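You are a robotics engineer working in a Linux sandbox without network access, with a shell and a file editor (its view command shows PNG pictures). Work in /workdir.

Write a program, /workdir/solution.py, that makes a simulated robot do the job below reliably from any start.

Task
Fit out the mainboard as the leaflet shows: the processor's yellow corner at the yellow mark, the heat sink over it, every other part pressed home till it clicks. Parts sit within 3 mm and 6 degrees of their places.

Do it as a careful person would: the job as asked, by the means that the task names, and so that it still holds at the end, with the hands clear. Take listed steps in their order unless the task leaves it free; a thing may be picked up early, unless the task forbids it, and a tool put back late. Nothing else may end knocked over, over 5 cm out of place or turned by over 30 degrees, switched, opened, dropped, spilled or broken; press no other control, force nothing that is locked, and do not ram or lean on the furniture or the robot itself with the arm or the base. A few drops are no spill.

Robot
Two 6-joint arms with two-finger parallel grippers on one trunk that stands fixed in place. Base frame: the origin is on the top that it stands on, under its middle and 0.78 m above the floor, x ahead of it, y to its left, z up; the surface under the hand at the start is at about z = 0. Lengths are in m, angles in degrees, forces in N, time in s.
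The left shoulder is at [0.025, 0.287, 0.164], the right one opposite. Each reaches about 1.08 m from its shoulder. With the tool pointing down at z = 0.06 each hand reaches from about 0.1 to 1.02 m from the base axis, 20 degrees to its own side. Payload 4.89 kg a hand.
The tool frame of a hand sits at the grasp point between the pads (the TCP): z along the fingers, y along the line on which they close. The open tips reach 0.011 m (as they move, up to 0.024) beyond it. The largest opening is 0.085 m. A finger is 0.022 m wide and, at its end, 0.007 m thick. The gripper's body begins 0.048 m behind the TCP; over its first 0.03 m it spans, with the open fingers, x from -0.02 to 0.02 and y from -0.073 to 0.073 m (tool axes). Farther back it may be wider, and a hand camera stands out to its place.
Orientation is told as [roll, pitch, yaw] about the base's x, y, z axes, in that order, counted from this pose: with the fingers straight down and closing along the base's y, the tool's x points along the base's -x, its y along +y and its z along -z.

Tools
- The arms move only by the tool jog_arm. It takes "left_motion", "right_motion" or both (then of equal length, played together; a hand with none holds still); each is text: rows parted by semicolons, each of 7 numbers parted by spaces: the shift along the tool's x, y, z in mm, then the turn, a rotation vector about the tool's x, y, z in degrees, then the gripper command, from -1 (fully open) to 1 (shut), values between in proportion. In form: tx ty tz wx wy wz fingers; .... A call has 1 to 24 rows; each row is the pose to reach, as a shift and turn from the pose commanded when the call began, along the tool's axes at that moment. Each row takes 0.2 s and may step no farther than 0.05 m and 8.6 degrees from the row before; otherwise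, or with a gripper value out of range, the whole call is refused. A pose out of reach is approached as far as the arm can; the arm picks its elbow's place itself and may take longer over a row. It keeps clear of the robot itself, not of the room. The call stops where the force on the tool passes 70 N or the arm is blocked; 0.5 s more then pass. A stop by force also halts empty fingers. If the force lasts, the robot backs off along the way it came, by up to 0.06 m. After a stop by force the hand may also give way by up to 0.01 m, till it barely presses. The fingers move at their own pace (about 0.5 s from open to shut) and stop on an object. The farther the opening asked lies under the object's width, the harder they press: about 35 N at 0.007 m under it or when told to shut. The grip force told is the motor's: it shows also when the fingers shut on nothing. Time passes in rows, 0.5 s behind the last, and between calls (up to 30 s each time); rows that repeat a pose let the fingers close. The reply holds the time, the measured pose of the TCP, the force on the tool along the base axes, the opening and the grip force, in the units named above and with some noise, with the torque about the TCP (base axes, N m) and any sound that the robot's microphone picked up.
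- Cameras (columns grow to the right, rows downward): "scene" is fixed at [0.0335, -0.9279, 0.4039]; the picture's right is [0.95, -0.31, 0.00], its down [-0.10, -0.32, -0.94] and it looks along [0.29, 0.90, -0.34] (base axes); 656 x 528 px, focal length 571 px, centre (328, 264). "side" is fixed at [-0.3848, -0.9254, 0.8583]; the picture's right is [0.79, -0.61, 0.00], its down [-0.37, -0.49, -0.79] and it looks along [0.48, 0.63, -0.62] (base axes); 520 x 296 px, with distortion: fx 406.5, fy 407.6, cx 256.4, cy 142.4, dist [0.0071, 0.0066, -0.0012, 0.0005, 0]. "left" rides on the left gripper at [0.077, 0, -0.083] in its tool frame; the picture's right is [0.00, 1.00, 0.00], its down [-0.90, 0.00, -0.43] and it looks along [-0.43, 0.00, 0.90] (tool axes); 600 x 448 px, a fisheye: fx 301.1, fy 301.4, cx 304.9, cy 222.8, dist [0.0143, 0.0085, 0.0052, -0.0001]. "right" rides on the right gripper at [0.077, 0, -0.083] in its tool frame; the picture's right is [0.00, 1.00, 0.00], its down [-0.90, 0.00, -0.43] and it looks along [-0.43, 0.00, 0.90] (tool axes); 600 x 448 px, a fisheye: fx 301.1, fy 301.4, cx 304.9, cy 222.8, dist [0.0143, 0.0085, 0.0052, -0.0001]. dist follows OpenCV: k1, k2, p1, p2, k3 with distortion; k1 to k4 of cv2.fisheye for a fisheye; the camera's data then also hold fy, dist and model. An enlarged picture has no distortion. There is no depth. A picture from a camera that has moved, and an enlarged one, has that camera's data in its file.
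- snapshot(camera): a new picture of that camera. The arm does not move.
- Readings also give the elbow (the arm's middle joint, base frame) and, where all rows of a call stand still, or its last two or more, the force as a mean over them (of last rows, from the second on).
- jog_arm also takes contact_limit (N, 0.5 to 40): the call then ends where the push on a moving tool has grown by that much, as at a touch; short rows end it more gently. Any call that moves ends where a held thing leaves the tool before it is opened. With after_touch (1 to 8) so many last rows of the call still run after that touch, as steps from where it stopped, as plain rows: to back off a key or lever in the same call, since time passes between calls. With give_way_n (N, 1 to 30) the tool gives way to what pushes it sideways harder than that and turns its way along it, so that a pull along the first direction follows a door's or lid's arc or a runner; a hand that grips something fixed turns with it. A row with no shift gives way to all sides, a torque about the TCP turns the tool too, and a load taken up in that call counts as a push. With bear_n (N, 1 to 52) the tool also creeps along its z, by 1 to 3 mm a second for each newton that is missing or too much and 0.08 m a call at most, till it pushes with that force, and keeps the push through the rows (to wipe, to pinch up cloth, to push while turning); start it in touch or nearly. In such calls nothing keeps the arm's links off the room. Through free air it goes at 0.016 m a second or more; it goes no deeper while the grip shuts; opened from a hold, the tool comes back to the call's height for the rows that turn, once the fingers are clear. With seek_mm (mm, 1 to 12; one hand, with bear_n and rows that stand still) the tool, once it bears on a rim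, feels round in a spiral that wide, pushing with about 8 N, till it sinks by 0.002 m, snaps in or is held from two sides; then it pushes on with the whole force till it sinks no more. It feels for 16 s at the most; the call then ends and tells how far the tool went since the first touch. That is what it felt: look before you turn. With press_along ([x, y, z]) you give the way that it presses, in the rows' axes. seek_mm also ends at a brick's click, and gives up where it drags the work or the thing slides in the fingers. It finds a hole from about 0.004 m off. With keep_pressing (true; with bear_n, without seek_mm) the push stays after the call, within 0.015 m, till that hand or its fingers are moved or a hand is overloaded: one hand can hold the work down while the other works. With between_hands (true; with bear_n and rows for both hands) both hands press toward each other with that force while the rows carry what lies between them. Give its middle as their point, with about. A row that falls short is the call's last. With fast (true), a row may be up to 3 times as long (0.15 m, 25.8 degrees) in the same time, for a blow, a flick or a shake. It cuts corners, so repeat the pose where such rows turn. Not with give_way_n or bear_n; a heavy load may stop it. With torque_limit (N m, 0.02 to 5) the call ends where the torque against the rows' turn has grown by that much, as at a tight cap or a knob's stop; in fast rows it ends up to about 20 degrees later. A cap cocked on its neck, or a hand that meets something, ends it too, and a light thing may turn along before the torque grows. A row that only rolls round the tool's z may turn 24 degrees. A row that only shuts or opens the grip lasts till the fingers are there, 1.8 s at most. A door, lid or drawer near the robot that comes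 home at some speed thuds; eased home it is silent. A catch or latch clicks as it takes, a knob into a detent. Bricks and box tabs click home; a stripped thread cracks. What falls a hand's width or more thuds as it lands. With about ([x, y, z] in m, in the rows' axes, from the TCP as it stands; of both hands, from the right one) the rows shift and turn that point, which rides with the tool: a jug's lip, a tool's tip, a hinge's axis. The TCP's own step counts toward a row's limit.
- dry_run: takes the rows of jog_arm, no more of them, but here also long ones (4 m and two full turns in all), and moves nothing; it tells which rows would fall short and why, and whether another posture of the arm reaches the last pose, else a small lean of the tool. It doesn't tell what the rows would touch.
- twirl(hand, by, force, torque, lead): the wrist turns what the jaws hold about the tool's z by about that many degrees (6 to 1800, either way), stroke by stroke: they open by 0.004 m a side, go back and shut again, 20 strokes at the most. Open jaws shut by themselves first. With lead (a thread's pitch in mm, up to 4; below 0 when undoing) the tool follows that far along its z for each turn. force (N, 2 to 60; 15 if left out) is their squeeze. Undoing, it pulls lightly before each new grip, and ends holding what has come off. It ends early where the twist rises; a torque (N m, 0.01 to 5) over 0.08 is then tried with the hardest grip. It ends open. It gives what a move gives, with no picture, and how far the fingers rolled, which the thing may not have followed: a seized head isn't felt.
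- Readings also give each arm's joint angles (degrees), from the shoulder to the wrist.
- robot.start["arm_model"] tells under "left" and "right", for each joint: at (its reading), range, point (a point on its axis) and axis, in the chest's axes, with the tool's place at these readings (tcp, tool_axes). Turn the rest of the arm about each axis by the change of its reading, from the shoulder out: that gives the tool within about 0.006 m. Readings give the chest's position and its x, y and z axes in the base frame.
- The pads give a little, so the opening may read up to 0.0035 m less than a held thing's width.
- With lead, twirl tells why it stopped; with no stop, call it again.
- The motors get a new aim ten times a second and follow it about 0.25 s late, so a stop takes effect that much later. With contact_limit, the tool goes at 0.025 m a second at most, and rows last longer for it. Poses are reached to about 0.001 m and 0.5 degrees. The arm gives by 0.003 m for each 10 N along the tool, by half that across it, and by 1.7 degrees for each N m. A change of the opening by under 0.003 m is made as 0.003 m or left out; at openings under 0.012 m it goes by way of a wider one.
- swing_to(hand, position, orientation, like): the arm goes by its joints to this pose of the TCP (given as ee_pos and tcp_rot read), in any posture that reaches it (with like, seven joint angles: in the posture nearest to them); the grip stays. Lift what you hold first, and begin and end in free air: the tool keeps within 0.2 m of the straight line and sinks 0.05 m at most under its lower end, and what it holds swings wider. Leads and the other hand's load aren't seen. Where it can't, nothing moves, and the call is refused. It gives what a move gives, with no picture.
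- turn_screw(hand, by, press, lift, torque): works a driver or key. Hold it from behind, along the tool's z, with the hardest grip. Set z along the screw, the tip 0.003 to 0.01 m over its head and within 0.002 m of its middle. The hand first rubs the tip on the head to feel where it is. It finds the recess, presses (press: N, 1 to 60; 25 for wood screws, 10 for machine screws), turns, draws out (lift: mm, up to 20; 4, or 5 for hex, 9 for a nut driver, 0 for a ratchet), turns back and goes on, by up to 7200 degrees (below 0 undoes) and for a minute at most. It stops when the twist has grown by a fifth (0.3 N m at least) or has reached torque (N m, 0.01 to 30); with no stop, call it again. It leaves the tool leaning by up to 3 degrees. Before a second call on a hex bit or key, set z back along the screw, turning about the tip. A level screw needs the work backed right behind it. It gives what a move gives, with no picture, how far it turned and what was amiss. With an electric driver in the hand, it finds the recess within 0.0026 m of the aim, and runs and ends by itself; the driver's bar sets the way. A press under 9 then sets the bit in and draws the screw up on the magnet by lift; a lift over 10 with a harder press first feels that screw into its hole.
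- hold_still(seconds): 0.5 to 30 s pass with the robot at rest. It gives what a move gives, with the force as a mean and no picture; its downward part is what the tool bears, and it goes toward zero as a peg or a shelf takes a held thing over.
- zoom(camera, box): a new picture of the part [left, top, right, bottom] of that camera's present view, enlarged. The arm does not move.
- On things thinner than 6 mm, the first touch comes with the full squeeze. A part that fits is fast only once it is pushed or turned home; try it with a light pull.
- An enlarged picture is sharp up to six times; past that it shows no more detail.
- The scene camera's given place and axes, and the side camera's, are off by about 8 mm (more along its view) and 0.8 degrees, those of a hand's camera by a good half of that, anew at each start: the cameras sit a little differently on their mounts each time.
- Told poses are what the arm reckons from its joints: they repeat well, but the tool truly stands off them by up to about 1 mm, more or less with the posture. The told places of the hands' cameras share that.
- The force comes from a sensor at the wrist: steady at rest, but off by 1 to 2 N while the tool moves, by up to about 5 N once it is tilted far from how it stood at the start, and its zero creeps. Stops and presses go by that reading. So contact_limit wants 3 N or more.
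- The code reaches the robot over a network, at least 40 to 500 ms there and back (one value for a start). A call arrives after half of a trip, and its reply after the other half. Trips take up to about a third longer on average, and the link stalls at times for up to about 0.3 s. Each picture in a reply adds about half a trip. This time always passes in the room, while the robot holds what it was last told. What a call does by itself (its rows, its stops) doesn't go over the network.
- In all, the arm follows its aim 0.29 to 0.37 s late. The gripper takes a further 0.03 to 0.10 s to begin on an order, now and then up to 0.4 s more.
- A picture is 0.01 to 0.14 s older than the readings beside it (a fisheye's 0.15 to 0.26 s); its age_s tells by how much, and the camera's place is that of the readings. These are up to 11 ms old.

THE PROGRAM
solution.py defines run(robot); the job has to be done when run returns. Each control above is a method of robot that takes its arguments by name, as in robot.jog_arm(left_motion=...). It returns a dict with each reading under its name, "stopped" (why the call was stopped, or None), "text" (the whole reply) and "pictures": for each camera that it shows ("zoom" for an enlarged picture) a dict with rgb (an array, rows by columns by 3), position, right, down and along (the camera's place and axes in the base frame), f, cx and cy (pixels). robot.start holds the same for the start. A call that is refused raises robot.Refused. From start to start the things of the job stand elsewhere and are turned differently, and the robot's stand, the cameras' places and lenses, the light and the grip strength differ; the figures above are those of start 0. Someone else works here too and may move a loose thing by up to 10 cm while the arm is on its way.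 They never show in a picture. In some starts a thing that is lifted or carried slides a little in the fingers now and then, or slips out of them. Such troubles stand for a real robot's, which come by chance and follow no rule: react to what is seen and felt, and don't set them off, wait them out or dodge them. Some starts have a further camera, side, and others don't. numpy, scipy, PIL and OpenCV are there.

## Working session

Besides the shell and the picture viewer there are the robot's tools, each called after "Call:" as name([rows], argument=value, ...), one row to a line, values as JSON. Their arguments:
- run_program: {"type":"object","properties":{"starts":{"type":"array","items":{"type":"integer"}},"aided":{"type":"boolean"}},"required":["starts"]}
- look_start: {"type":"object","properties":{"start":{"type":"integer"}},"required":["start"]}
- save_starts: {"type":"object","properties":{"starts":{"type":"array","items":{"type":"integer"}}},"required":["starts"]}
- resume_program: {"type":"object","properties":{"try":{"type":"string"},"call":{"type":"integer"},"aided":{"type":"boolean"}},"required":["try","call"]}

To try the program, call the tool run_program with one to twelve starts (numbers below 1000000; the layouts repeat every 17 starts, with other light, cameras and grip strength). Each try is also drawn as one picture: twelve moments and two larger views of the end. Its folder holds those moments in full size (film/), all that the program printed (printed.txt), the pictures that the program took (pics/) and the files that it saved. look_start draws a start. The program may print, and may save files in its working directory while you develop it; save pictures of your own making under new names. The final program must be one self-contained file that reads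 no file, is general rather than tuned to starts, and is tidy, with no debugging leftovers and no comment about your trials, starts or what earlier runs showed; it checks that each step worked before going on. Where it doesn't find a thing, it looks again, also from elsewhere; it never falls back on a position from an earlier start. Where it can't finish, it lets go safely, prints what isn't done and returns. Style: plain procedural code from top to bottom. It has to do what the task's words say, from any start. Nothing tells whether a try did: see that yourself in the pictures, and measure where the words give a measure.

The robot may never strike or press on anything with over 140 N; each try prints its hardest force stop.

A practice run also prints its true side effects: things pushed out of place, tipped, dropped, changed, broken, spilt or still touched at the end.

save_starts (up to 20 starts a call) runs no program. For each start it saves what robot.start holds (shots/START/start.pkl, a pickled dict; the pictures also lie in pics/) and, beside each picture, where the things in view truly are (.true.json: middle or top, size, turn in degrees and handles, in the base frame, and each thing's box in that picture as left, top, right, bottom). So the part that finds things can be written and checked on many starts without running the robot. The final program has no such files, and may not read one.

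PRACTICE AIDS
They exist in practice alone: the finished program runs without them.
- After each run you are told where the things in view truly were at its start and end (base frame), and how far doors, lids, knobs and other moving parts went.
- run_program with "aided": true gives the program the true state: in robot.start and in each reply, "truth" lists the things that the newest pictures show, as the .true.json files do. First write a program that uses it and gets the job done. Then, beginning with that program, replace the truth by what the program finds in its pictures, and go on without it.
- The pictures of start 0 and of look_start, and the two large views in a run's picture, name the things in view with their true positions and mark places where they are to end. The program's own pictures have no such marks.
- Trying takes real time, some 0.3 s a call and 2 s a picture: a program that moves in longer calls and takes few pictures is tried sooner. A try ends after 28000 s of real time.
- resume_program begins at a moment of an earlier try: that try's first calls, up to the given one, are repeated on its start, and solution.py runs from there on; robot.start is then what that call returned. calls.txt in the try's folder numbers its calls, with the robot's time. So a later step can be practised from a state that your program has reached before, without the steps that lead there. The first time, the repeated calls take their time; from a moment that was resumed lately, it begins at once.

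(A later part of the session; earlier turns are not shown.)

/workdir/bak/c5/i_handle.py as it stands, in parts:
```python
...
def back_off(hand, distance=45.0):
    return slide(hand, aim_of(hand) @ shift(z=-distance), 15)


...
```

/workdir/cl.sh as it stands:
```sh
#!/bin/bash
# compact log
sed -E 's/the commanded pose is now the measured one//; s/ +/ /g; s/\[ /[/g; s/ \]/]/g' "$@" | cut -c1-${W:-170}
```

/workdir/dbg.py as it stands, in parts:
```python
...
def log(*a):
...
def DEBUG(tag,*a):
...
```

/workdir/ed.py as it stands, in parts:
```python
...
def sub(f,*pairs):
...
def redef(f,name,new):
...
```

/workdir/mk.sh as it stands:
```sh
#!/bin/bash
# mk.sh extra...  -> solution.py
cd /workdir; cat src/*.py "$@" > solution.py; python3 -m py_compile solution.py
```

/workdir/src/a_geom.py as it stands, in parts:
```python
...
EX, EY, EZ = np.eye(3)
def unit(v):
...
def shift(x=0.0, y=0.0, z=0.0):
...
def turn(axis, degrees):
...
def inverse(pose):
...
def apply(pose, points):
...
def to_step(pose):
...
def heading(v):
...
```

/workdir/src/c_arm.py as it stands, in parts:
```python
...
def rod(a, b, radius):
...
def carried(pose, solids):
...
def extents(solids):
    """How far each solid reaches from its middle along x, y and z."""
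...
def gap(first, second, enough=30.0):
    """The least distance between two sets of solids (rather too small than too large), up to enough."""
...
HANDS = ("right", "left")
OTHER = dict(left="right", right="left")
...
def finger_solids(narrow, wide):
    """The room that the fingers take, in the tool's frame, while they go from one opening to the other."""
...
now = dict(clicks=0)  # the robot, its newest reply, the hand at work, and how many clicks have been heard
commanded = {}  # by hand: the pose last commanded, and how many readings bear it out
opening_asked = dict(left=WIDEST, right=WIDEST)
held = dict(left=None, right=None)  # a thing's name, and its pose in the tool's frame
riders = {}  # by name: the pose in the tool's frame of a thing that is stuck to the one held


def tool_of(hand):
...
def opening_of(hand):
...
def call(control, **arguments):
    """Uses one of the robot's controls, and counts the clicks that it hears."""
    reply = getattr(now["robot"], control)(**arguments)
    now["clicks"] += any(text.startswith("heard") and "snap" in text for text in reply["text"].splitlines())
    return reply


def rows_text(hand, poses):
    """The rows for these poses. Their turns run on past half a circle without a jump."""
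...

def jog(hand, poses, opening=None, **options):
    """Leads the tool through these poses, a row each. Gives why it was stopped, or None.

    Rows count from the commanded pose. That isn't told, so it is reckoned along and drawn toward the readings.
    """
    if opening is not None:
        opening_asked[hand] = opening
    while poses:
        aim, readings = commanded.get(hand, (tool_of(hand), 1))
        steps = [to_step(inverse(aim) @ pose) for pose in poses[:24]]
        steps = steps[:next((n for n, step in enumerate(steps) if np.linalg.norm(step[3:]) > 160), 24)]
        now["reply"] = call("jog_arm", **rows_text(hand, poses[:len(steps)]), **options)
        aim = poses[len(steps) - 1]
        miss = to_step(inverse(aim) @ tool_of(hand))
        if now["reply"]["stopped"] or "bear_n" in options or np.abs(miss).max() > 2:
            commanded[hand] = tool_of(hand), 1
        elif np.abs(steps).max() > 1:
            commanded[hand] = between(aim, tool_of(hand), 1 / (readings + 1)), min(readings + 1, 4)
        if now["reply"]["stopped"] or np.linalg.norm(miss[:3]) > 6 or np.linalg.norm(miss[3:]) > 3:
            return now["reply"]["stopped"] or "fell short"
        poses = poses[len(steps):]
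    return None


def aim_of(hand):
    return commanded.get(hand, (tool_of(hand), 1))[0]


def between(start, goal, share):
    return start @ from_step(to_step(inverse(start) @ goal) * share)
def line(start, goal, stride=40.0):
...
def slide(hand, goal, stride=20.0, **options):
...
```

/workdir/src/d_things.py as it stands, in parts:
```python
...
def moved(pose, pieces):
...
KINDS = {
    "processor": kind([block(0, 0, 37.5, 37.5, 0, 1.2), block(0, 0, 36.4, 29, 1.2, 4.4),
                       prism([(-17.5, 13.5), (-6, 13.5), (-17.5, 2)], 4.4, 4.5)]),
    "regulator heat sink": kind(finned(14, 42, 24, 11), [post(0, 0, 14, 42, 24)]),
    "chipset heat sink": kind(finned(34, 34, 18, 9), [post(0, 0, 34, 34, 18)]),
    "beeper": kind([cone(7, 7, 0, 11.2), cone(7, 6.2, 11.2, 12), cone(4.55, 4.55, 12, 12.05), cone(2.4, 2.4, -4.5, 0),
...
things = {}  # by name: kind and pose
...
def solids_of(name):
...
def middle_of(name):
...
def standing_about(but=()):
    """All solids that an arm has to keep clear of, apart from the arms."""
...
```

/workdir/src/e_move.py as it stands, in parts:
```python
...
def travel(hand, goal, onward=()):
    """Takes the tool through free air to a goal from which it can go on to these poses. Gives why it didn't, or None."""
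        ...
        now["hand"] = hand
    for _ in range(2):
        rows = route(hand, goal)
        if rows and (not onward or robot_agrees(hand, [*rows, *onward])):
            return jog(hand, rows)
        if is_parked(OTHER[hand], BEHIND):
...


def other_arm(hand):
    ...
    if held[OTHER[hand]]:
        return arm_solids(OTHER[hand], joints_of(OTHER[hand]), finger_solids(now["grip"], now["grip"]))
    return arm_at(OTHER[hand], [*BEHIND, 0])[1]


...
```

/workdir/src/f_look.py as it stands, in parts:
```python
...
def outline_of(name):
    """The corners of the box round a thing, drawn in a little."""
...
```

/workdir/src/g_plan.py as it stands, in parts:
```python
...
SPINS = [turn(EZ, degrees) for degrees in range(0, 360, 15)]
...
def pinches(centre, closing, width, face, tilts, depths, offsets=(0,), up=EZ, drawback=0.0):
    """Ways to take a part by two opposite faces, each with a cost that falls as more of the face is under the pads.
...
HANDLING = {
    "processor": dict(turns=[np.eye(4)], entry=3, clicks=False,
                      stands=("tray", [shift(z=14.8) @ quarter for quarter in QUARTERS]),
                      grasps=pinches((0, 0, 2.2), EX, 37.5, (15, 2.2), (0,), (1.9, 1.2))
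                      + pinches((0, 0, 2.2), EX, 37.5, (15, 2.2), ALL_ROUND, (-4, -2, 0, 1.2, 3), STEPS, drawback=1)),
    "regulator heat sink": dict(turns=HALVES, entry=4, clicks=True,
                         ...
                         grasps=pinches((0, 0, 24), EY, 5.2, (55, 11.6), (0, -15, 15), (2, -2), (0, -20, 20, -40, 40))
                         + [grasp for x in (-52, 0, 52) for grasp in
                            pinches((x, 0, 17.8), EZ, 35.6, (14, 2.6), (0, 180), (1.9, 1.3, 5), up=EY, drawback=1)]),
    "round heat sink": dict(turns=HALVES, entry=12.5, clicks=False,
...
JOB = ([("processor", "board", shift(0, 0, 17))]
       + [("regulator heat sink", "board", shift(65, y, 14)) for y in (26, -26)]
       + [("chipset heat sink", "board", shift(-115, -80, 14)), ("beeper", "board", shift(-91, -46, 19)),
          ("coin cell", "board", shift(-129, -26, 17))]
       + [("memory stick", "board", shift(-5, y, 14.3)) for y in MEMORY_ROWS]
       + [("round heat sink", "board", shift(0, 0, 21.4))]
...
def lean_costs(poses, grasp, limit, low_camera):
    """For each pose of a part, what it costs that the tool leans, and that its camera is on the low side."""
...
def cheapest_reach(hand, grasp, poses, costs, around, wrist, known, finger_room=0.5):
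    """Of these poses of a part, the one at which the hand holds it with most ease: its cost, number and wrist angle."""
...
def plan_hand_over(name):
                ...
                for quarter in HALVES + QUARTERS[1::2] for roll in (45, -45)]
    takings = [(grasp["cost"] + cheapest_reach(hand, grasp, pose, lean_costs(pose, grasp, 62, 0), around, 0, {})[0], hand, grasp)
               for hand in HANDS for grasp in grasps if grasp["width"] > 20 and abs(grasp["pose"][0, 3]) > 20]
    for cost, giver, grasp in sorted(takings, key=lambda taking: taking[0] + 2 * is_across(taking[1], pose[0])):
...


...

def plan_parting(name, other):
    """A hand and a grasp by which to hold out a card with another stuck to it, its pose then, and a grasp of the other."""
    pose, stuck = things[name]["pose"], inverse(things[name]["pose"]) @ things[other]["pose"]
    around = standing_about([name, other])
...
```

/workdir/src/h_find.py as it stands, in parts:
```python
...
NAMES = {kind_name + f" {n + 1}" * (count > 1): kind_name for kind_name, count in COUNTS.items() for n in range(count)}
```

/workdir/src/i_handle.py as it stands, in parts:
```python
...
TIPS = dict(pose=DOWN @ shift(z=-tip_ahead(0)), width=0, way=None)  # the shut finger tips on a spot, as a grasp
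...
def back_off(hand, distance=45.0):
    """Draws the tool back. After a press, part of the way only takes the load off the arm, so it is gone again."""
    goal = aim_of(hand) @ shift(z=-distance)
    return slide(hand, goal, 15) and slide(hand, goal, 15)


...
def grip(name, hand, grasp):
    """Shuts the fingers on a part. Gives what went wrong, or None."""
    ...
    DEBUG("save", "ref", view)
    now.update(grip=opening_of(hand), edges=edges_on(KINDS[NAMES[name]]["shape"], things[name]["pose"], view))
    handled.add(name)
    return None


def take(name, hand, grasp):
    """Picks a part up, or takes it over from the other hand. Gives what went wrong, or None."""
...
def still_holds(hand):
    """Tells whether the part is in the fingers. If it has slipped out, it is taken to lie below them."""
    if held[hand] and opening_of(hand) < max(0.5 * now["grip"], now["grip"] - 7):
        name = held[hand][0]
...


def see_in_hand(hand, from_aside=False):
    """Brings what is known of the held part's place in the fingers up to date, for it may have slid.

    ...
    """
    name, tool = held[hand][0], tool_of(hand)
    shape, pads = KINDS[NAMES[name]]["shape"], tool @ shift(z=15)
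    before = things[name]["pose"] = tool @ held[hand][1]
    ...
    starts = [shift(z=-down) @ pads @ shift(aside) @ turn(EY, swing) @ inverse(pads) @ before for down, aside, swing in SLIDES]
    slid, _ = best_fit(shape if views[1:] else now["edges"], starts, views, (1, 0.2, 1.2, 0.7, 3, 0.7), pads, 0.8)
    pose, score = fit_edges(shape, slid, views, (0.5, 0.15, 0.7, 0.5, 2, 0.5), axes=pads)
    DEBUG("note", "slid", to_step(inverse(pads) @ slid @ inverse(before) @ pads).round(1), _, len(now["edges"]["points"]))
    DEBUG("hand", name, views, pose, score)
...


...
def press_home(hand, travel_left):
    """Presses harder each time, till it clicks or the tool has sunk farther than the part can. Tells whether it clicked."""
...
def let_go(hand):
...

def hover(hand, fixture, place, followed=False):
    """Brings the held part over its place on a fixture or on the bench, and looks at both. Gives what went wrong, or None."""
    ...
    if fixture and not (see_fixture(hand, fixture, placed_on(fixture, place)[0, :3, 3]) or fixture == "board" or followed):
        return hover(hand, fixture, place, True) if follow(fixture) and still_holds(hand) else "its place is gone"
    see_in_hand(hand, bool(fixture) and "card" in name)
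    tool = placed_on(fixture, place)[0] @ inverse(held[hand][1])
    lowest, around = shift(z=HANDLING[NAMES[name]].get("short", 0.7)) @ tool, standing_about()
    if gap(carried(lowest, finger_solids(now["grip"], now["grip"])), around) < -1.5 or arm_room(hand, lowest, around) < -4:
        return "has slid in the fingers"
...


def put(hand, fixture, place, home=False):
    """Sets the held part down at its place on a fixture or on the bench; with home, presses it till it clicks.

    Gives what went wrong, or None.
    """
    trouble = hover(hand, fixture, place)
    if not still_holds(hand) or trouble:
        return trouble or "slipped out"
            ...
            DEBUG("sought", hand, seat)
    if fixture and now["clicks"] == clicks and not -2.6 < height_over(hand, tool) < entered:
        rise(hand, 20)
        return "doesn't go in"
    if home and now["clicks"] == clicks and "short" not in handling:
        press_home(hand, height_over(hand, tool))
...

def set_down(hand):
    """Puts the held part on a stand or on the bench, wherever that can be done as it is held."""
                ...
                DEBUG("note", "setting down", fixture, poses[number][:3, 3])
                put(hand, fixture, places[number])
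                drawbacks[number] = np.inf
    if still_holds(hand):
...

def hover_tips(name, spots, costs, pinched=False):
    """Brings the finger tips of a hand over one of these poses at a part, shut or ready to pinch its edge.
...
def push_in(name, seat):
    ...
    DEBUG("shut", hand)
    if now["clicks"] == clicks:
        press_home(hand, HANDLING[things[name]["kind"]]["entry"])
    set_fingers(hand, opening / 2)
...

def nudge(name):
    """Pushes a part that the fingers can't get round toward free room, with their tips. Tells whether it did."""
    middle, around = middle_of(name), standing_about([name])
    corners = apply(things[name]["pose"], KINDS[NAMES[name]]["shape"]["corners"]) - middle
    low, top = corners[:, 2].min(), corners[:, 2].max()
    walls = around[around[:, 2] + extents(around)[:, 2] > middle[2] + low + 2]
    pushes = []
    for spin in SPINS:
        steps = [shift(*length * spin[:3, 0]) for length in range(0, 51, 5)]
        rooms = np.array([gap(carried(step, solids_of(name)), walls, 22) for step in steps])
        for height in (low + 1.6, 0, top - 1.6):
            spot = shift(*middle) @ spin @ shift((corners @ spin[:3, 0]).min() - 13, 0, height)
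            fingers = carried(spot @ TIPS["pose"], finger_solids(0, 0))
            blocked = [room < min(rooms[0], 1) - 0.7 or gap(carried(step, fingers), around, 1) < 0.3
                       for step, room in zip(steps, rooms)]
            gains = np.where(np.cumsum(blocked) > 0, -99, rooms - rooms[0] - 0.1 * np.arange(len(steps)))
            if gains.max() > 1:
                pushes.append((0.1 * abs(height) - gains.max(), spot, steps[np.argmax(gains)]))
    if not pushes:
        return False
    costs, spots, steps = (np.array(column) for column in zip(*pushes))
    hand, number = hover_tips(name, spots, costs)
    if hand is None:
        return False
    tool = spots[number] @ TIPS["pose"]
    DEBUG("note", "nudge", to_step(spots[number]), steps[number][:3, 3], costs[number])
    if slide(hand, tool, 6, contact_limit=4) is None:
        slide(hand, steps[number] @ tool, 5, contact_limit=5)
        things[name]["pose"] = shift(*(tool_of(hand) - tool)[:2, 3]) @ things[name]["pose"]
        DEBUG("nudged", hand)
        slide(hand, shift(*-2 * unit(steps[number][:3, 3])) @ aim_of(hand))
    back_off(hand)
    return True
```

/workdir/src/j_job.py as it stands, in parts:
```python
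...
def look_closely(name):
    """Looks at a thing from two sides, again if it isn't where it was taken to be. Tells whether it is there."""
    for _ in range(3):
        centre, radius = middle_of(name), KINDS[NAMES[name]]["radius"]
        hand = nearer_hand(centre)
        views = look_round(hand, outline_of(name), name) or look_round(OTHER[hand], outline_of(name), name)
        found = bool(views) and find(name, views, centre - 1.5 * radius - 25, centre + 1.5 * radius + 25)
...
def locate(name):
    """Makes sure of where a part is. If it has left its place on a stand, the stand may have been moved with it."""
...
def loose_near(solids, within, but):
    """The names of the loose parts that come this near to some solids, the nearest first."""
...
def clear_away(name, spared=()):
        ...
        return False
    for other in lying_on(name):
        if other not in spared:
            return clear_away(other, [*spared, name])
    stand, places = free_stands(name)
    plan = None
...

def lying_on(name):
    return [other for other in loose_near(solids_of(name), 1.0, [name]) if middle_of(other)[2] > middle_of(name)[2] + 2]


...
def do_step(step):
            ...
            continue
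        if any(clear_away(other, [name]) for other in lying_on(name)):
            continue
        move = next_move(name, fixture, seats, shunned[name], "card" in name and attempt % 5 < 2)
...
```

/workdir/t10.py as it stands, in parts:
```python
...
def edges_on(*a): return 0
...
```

```bash
cd /workdir && d=runs/027_start9; python3 grid.py g.png 3 430 $d/001_close_yellowcarda.jpg $d/001_close_yellowcardb.jpg $d/006_pre_yellowcarda.jpg $d/a.jpg $d/b40.jpg $d/c2.jpg; grep -E "^\[" $d/log.txt | W=260 ./cl.sh | grep -v clock
```

```text
[15] 001_close_yellowcard 2 [1.07, 1.07, 1.07] at [308.5 383. 9.7] up [0.12 -0.99 0.] x [-0.03 0. 1.]
[22] 002_close_bluecard 2 [0.9, 0.9, 0.85] at [382.8 398.7 12.6] up [-0.26 0.97 0.] x [-0. -0. 1.]
[22] left (1, 90, 1) (1, 90, 1) [365.28 27.89 151.37 0. -90. 0.]
[30] 003_pre_bluecard moved [-0.2 0.2 0. -0.2 0.2 0.1] score 0.67
[34] down [444.2 451.5 28.9] F [0. 0.1 0.5] w 16.3 
[36] shut [444. 451.4 28.8] F [-0.3 -0.1 0.2] w 2.0 
[38] lifted [444.1 451.5 53.6] F [0.2 0.2 -1.8] w 2.0 
[38] note load 2.0
[38] 005_seat_holder moved [0.4 0.4 -0.1 0. 0. 0.] score 0.29
[49] held out None
[53] 006_pre_yellowcard moved [-0.8 2.4 -0. 0.1 -0.1 -0.3] score 0.47
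[57] down [351.5 -88.7 157.7] F [-0.3 -0.3 0.4] w 16.0 
[58] shut [352.7 -89.6 157.6] F [-0.2 -2.8 0.6] w 2.0 
[58] grip None
[58] gripped ('right', array([352.7, -89.6, 157.6]), 'F', [-0.2, -2.8, 0.6], 'T', [-0.14, -0.07, 0.09], 'w 2.0') ('left', array([294.8, 108.5, 161.4]), 'F', [0.0, 3.9, -1.7], 'T', [0.22, 0.11, 0.07], 'w 2.0') None []
[61] pull20 ('right', array([349.7, -96.3, 157.5]), 'F', [-0.6, 1.9, 1.4], 'T', [0.07, 0.02, -0.04], 'w 2.0') ('left', array([295.9, 103. , 161.8]), 'F', [0.4, -1.8, -2.4], 'T', [0.24, 0.05, -0.03], 'w 2.4') stopped in row 7 (right hand): the force on the tool
[64] still ('right', array([350.9, -96.7, 158.1]), 'F', [-1.3, 3.3, 1.8], 'T', [0.07, 0.0, -0.02], 'w 2.0') ('left', array([296. , 102.6, 162.4]), 'F', [1.0, -3.1, -2.4], 'T', [0.22, 0.07, -0.03], 'w 2.4') None []
[66] pull40 ('right', array([346.8, -109.6, 159.5]), 'F', [0.0, 1.8, 1.5], 'T', [0.05, -0.03, -0.16], 'w 2.4') ('left', array([297.9, 92.2, 163.6]), 'F', [-0.7, -2.5, -2.4], 'T', [0.36, 0.02, -0.13], 'w 2.7') stopped in row 10 (right hand): the force on the to
[69] still ('right', array([346.6, -109.6, 159.4]), 'F', [0.9, 0.5, 1.1], 'T', [0.02, 0.0, -0.14], 'w 2.4') ('left', array([297.7, 92.2, 163.7]), 'F', [-0.9, -1.1, -2.4], 'T', [0.38, 0.1, -0.12], 'w 2.7') None []
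[74] bear ('right', array([340.8, -126.3, 160.1]), 'F', [-5.2, 47.9, 3.0], 'T', [0.63, -0.01, -0.53], 'w 2.4') ('left', array([299. , 79.9, 165.7]), 'F', [4.4, -47.7, -4.3], 'T', [-0.22, 0.0, -0.53], 'w 2.7') None []
[78] bear ('right', array([340.4, -128.9, 160.4]), 'F', [-5.0, 48.6, 2.7], 'T', [0.71, 0.06, -0.51], 'w 2.4') ('left', array([299. , 79.6, 165.8]), 'F', [4.6, -48.8, -4.2], 'T', [-0.23, -0.01, -0.54], 'w 2.7') None []
[83] bear ('right', array([340. , -130.7, 160.5]), 'F', [-4.7, 49.0, 2.9], 'T', [0.7, 0.12, -0.51], 'w 2.4') ('left', array([298.9, 79.5, 165.8]), 'F', [4.0, -48.3, -4.1], 'T', [-0.3, -0.08, -0.56], 'w 2.7') None []
```

View /workdir/g.png

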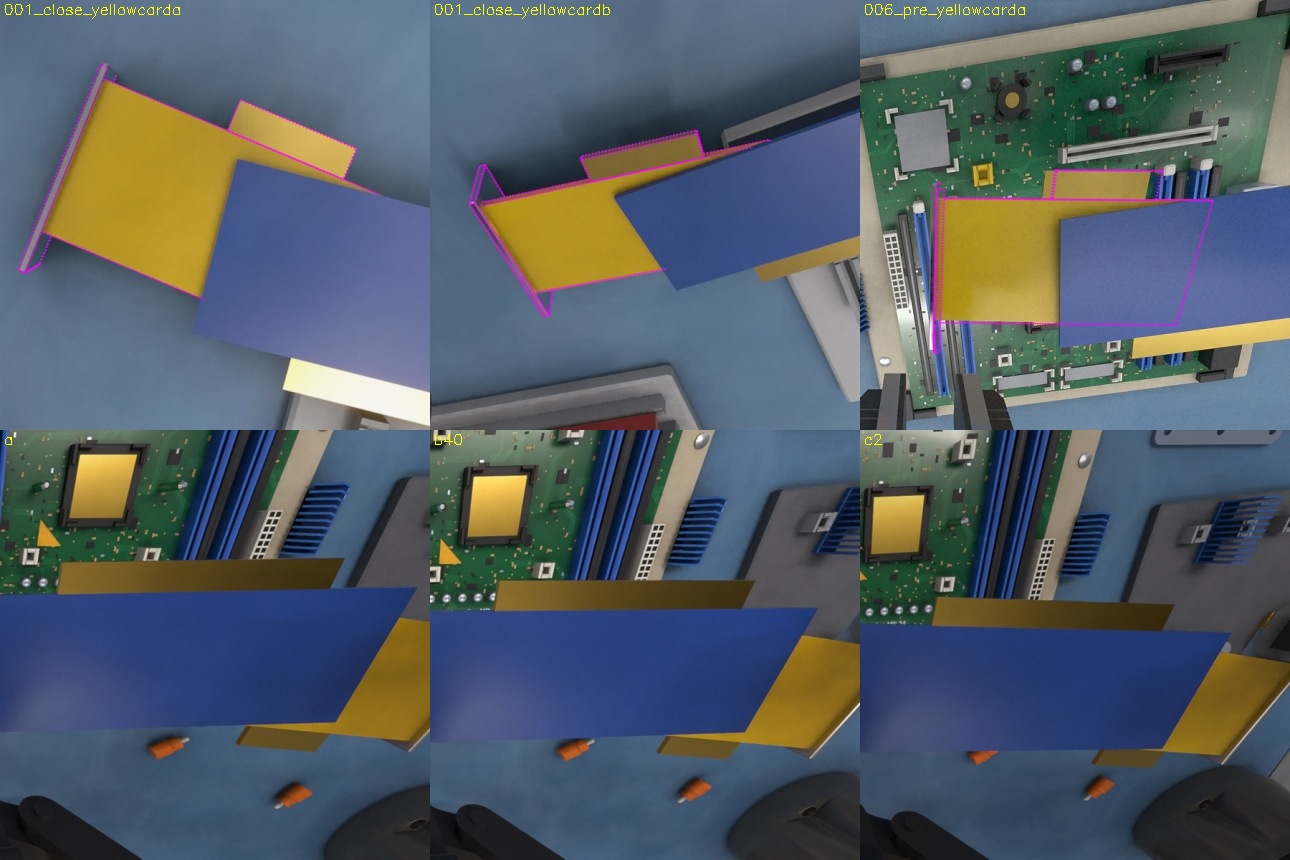

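```bash
cd /workdir && mkdir -p bak/c10 && cp src/*.py bak/c10/ && cat > e1.py <<'EOF'
from ed import *
sub('c_arm',
'''held = dict(left=None, right=None)  # a thing's name, and its pose in the tool's frame
''','''held = dict(left=None, right=None)  # a thing's name, and its pose in the tool's frame
grip_width, grip_edges = {}, {}  # by hand: the opening on the thing held, and the edges that it showed then
''',
'''    now["clicks"] += any(text.startswith("heard") and "snap" in text for text in reply["text"].splitlines())
''','''    sounds = " ".join(text for text in reply["text"].splitlines() if text.startswith("heard"))
    now["clicks"] += sounds.count("snap") - sounds.count("pop")
''',
'''    """Uses one of the robot's controls, and counts the clicks that it hears."""''','''    """Uses one of the robot's controls, and counts the clicks that it hears. A pop is a click undone."""''')
redef('c_arm','jog','''
def jog(hand, poses, opening=None, **options):
    """Leads the tool through these poses, a row each. Gives why it was stopped, or None.

    Rows count from the commanded pose. That isn't told, so it is reckoned along and drawn toward the readings.
    After a load on the arm it may be well off; a plain move that misses by a little is then made good.
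    """
    if opening is not None:
        opening_asked[hand] = opening
    may_mend = not options
    while poses:
        aim, readings = commanded.get(hand, (tool_of(hand), 1))
        steps = [to_step(inverse(aim) @ pose) for pose in poses[:24]]
        steps = steps[:next((n for n, step in enumerate(steps) if np.linalg.norm(step[3:]) > 160), 24)]
        now["reply"] = call("jog_arm", **rows_text(hand, poses[:len(steps)]), **options)
        aim, poses = poses[len(steps) - 1], poses[len(steps):]
        miss = to_step(inverse(aim) @ tool_of(hand))
        if now["reply"]["stopped"] or "bear_n" in options or np.abs(miss).max() > 2:
            commanded[hand] = tool_of(hand), 1
        elif np.abs(steps).max() > 1:
            commanded[hand] = between(aim, tool_of(hand), 1 / (readings + 1)), min(readings + 1, 4)
        missed_by = max(np.linalg.norm(miss[:3]), 2 * np.linalg.norm(miss[3:]))
        if now["reply"]["stopped"] or missed_by > (25 if may_mend else 6):
            return now["reply"]["stopped"] or "fell short"
        if missed_by > 6:
            DEBUG("note", "mending", hand, miss)
            poses, may_mend = line(tool_of(hand), aim, 15) + poses, False
    return None
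''')
sub('e_move','''finger_solids(now["grip"], now["grip"]))''','''finger_solids(*[grip_width[OTHER[hand]]] * 2))''')
sub('g_plan',
'''                         + [grasp for x in (-52, 0, 52) for grasp in
                            pinches((x, 0, 17.8), EZ, 35.6, (14, 2.6), (0, 180), (1.9, 1.3, 5), up=EY, drawback=1)]),''',
'''                         + [grasp for x in (-52, 0, 52) for depth, drawback in ((1.9, 1.6), (2.5, 1), (5, 1)) for grasp in
                            pinches((x, 0, 17.8), EZ, 35.6, (14, 2.6), (0, 180), (depth,), up=EY, drawback=drawback)]),''',
'''    takings = [(grasp["cost"] + cheapest_reach(hand, grasp, pose, lean_costs(pose, grasp, 62, 0), around, 0, {})[0], hand, grasp)
''','''    takings = [(grasp["cost"] + cheapest_reach(hand, grasp, pose, lean_costs(pose, grasp, 62, 0), around, 0, {}, -0.8)[0], hand, grasp)
''',
'''def plan_parting(name, other):
    """A hand and a grasp by which to hold out a card with another stuck to it, its pose then, and a grasp of the other."""
''','''def plan_parting(name, other):
    """A hand and a grasp by which to hold out a card with another stuck to it, its pose then, and a grasp of the other; or None."""
''')
sub('i_handle',
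'''    """Draws the tool back. After a press, part of the way only takes the load off the arm, so it is gone again."""
    goal = aim_of(hand) @ shift(z=-distance)
    return slide(hand, goal, 15) and slide(hand, goal, 15)
''','''    return slide(hand, aim_of(hand) @ shift(z=-distance), 15)
''',
'''    now.update(grip=opening_of(hand), edges=edges_on(KINDS[NAMES[name]]["shape"], things[name]["pose"], view))
''','''    grip_width[hand], grip_edges[hand] = opening_of(hand), edges_on(KINDS[NAMES[name]]["shape"], things[name]["pose"], view)
''',
'''max(0.5 * now["grip"], now["grip"] - 7)''','''max(0.5 * grip_width[hand], grip_width[hand] - 7)''',
'''    name, tool = held[hand][0], tool_of(hand)
    shape, pads = KINDS''','''    name, tool, from_aside = held[hand][0], tool_of(hand), from_aside and not held[OTHER[hand]]
    shape, pads = KINDS''',
'''else now["edges"], starts''','''else grip_edges[hand], starts''',
'''len(now["edges"]["points"]))''','''len(grip_edges[hand]["points"]))''',
'''def hover(hand, fixture, place, followed=False):''','''def hover(hand, fixture, place, from_aside, followed=False):''',
'''hover(hand, fixture, place, True) if''','''hover(hand, fixture, place, from_aside, True) if''',
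'''    see_in_hand(hand, bool(fixture) and "card" in name)''','''    see_in_hand(hand, from_aside)''',
'''finger_solids(now["grip"], now["grip"])), around) < -1.5''','''finger_solids(*[grip_width[hand]] * 2)), around) < -1.5''',
'''def put(hand, fixture, place, home=False):
    """Sets the held part down at its place on a fixture or on the bench; with home, presses it till it clicks.

    Gives what went wrong, or None.
    """
    trouble = hover(hand, fixture, place)
''','''def put(hand, fixture, place, home=False, wary=False):
    """Sets the held part down at its place on a fixture or on the bench; with home, presses it till it clicks.

    With wary, and always for a card, the other hand first looks at how it is held. Gives what went wrong, or None.
    """
    trouble = hover(hand, fixture, place, bool(fixture) and (wary or "card" in held[hand][0]))
''',
'''    if fixture and now["clicks"] == clicks and not''','''    if fixture and now["clicks"] <= clicks and not''',
'''    if home and now["clicks"] == clicks and "short"''','''    if home and now["clicks"] <= clicks and "short"''',
'''        for _ in range(3):
            if not still_holds(hand):
                return
            grasp = dict(pose=inverse(held[hand][1]), width=now["grip"], way=None)''','''        for attempt in range(3):
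            if not still_holds(hand):
                return
            grasp = dict(pose=inverse(held[hand][1]), width=grip_width[hand], way=None)''',
'''                put(hand, fixture, places[number])
''','''                put(hand, fixture, places[number], wary=attempt > 0)
''',
'''    for _ in range(2):
        if still_holds(hand):
            trouble = put(hand, fixture, places[number], home)
''','''    for wary in (False, True):
        if still_holds(hand):
            trouble = put(hand, fixture, places[number], home, wary)
''',
'''    if now["clicks"] == clicks:
        press_home(hand, HANDLING''','''    if now["clicks"] <= clicks:
        press_home(hand, HANDLING''',
'''def hover_tips(''','''def wriggle_free(hand, name, other):
    """Pulls the card in this hand away from the one in the other hand, twisting it to and fro. Tells whether it came free."""
    start, joint = tool_of(hand), (middle_of(name) + middle_of(other)) / 2
    way = unit((middle_of(name) - middle_of(other)) * [1, 1, 0])
    for _ in range(12):
        rows = [shift(*joint) @ turn(EZ, 10 * np.sin(n * np.pi / 4)) @ shift(*-joint) @ aim_of(hand) for n in range(17)]
        jog(hand, rows, bear_n=40, press_along=[float(n) for n in way @ tool_of(hand)[:3, :3]])
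        DEBUG("wriggled", hand)
        DEBUG("other", OTHER[hand])
        if not (still_holds(hand) and still_holds(OTHER[hand])):
            return False
        if way @ (tool_of(hand) - start)[:3, 3] > 60:
            return True
    return False


def pull_apart(name, other):
    """Parts two cards that are wedged together: each hand takes one. Tells whether a way to do that was found."""
    plan = plan_parting(name, other)
    if plan is None:
        return False
    hand, grasp, meeting, offer = plan
    lay = {card: things[card]["pose"] for card in (name, other)}
    riders[other] = inverse(lay[name] @ grasp["pose"]) @ lay[other]
    if take(name, hand, grasp) is None and travel(hand, meeting @ grasp["pose"]) is None and still_holds(hand):
        things[name]["pose"], things[other]["pose"] = tool_of(hand) @ held[hand][1], tool_of(hand) @ riders[other]
        if grip(other, OTHER[hand], offer) is None and wriggle_free(OTHER[hand], other, name):
            riders.clear()
            set_down(OTHER[hand])
            set_down(hand)
            return True
    if held[OTHER[hand]] and held[hand]:
        let_go(OTHER[hand])
    if held[hand]:
        put(hand, None, lay[name])
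    things[other]["pose"] = lay[other]
    riders.clear()
    for side in HANDS:
        if still_holds(side):
            set_down(side)
    return True


def hover_tips(''')
redef('i_handle','nudge','''
def nudge(name):
    """Pushes a part that the fingers can't get round toward free room, with their tips. Tells whether it did."""
    middle, around, pose = middle_of(name), standing_about([name]), things[name]["pose"]
    corners = apply(pose, KINDS[NAMES[name]]["shape"]["corners"]) - middle
    low, top = corners[:, 2].min(), corners[:, 2].max()
    walls = around[around[:, 2] + extents(around)[:, 2] > middle[2] + low + 1]
    probes = [rod(point, point + 0.1 * EZ, 0)[None] for point in outline_of(name)]
    pushes = []
    for spin in turn(EZ, heading(pose[:3, 0])) @ np.array(SPINS):
        steps = [shift(*length * spin[:3, 0]) for length in range(0, 51, 5)]
        tight = np.array([gap(carried(step, solids_of(name)), walls, 1) for step in steps])
        rooms = np.array([np.mean([gap(carried(step, probe), walls, 22) for probe in probes]) for step in steps])
        for height in (low + 1.6, 0, top - 1.6):
            spot = shift(*middle) @ spin @ shift((corners @ spin[:3, 0]).min() - 13, 0, height)
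            fingers = carried(spot @ TIPS["pose"], finger_solids(0, 0))
            blocked = (tight < tight[0] - 1) | [gap(carried(step, fingers), around, 1) < 0.3 for step in steps]
            gains = np.where(np.cumsum(blocked) > 0, -99, rooms - rooms[0] - 0.05 * np.arange(len(steps)))
            if gains.max() > 0.5:
                pushes.append((0.1 * abs(height) - gains.max(), spot, steps[np.argmax(gains)]))
    if not pushes:
        return False
    costs, spots, steps = (np.array(column) for column in zip(*pushes))
    hand, number = hover_tips(name, spots, costs)
    if hand is None:
        return False
    tool = spots[number] @ TIPS["pose"]
    DEBUG("note", "nudge", to_step(spots[number]), steps[number][:3, 3], costs[number])
    if slide(hand, tool, 6, contact_limit=4) is None:
        slide(hand, steps[number] @ tool, 5, contact_limit=5)
        things[name]["pose"] = shift(*(tool_of(hand) - tool)[:2, 3]) @ things[name]["pose"]
        DEBUG("nudged", hand)
        slide(hand, shift(*-2 * unit(steps[number][:3, 3])) @ aim_of(hand))
    back_off(hand)
    return True
''')
sub('j_job',
'''    for other in lying_on(name):
        if other not in spared:
            return clear_away(other, [*spared, name])
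''','''    if uncover(name, spared):
        return True
''',
'''def lying_on(name):
    return [other for other in loose_near(solids_of(name), 1.0, [name]) if middle_of(other)[2] > middle_of(name)[2] + 2]
''','''def uncover(name, spared=()):
    """Frees a part of another that lies on it or is wedged into it. Tells whether anything was moved."""
    for other in loose_near(solids_of(name), 1.0, [name, *spared]):
        if "card" in name and "card" in other and locate(other) and gap(solids_of(name), solids_of(other)) < -2:
            lower, upper = sorted((name, other), key=lambda card: middle_of(card)[2])
            if pull_apart(upper, lower) or pull_apart(lower, upper):
                return True
        if middle_of(other)[2] > middle_of(name)[2] + 2 and clear_away(other, [*spared, name]):
            return True
    return False
''',
'''        if any(clear_away(other, [name]) for other in lying_on(name)):
''','''        if uncover(name):
''')
EOF
python3 e1.py && grep -n 'now\["grip"\]\|now\["edges"\]\|lying_on' src/*.py *.py | grep -v "^solution\|^e1\|^x" | head
cat > x3.py <<'EOF'

def run(robot):
    now.update(robot=robot, reply=robot.start, hand=None)
    look_over_bench()
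    log('result',do_step(JOB[-2]),do_step(JOB[-1]))
EOF
./mk.sh dbg.py xcache.py x3.py && echo ok
```

```text
ok
```

```bash
cd /workdir && cat > e1.py <<'EOF'
from ed import *
sub('i_handle','''    start, joint = tool_of(hand), (middle_of(name) + middle_of(other)) / 2
    way = unit((middle_of(name) - middle_of(other)) * [1, 1, 0])
''','''    start, way = tool_of(hand), unit((middle_of(name) - middle_of(other)) * [1, 1, 0])
    joint = inverse(start) @ shift(*(middle_of(name) + middle_of(other)) / 2)
''','''[shift(*joint) @ turn(EZ, 10 * np.sin(n * np.pi / 4)) @ shift(*-joint) @ aim_of(hand) for n in range(17)]''','''[aim_of(hand) @ joint @ turn(EZ, 10 * np.sin(n * np.pi / 4)) @ inverse(joint) for n in range(17)]''',
'''[:3, 3] > 60:''','''[:3, 3] > 65:''')
EOF
python3 e1.py && ./mk.sh dbg.py xcache.py x3.py
```

```text
(no output)
```

Call:
run_program(starts=[9], aided=true)

```text
start 9: the program ran to its end; ended at 879 s after 633 calls; force stops 0; side effects: none; picture: runs/028_start9/film.png
truly, at the start (base frame, m): processor middle [0.28, -0.243, 0.017], turned -87.0 degrees; round heat sink middle [0.485, -0.233, 0.018], turned -1.0 degrees; chipset heat sink middle [0.297, -0.359, 0.017], turned 173.0 degrees; regulator heat sink middle [0.376, -0.148, 0.013], turned 177.0 degrees; regulator heat sink middle [0.38, -0.255, 0.02], turned 0.0 degrees; coin cell middle [0.284, -0.301, 0.017], turned -87.0 degrees; beeper middle [0.471, -0.347, 0.007], turned 146.0 degrees; red memory stick middle [0.231, 0.252, 0.026], turned -83.0 degrees; red memory stick middle [0.234, 0.226, 0.026], turned -83.0 degrees; red memory stick middle [0.237, 0.199, 0.026], turned -83.0 degrees; red memory stick middle [0.241, 0.172, 0.026], turned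 -83.0 degrees; push pin middle [0.577, -0.406, 0.007], turned 132.0 degrees; push pin middle [0.189, -0.116, 0.007], turned -61.0 degrees; push pin middle [0.254, -0.203, 0.01], turned 94.0 degrees; push pin middle [0.123, -0.259, 0.007], turned 146.0 degrees; processor fan middle [0.699, -0.243, 0.008], turned 107.0 degrees
truly, at the end (base frame, m): processor middle [0.28, -0.243, 0.017], turned -87.0 degrees; round heat sink middle [0.485, -0.233, 0.018], turned -1.0 degrees; chipset heat sink middle [0.297, -0.359, 0.017], turned 173.0 degrees; regulator heat sink middle [0.376, -0.148, 0.013], turned 177.0 degrees; regulator heat sink middle [0.38, -0.255, 0.02], turned 0.0 degrees; coin cell middle [0.284, -0.301, 0.017], turned -87.0 degrees; beeper middle [0.471, -0.347, 0.007], turned 146.0 degrees; red memory stick middle [0.231, 0.252, 0.026], turned -83.0 degrees; red memory stick middle [0.234, 0.226, 0.026], turned -83.0 degrees; red memory stick middle [0.237, 0.199, 0.026], turned -83.0 degrees; red memory stick middle [0.241, 0.172, 0.026], turned -83.0 degrees; push pin middle [0.577, -0.406, 0.007], turned 132.0 degrees; push pin middle [0.254, -0.203, 0.01], turned 94.0 degrees; push pin middle [0.123, -0.259, 0.007], turned 146.0 degrees; processor fan middle [0.699, -0.243, 0.008], turned 107.0 degrees; video adapter middle [0.259, 0.012, 0.053], turned 91.0 degrees
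```

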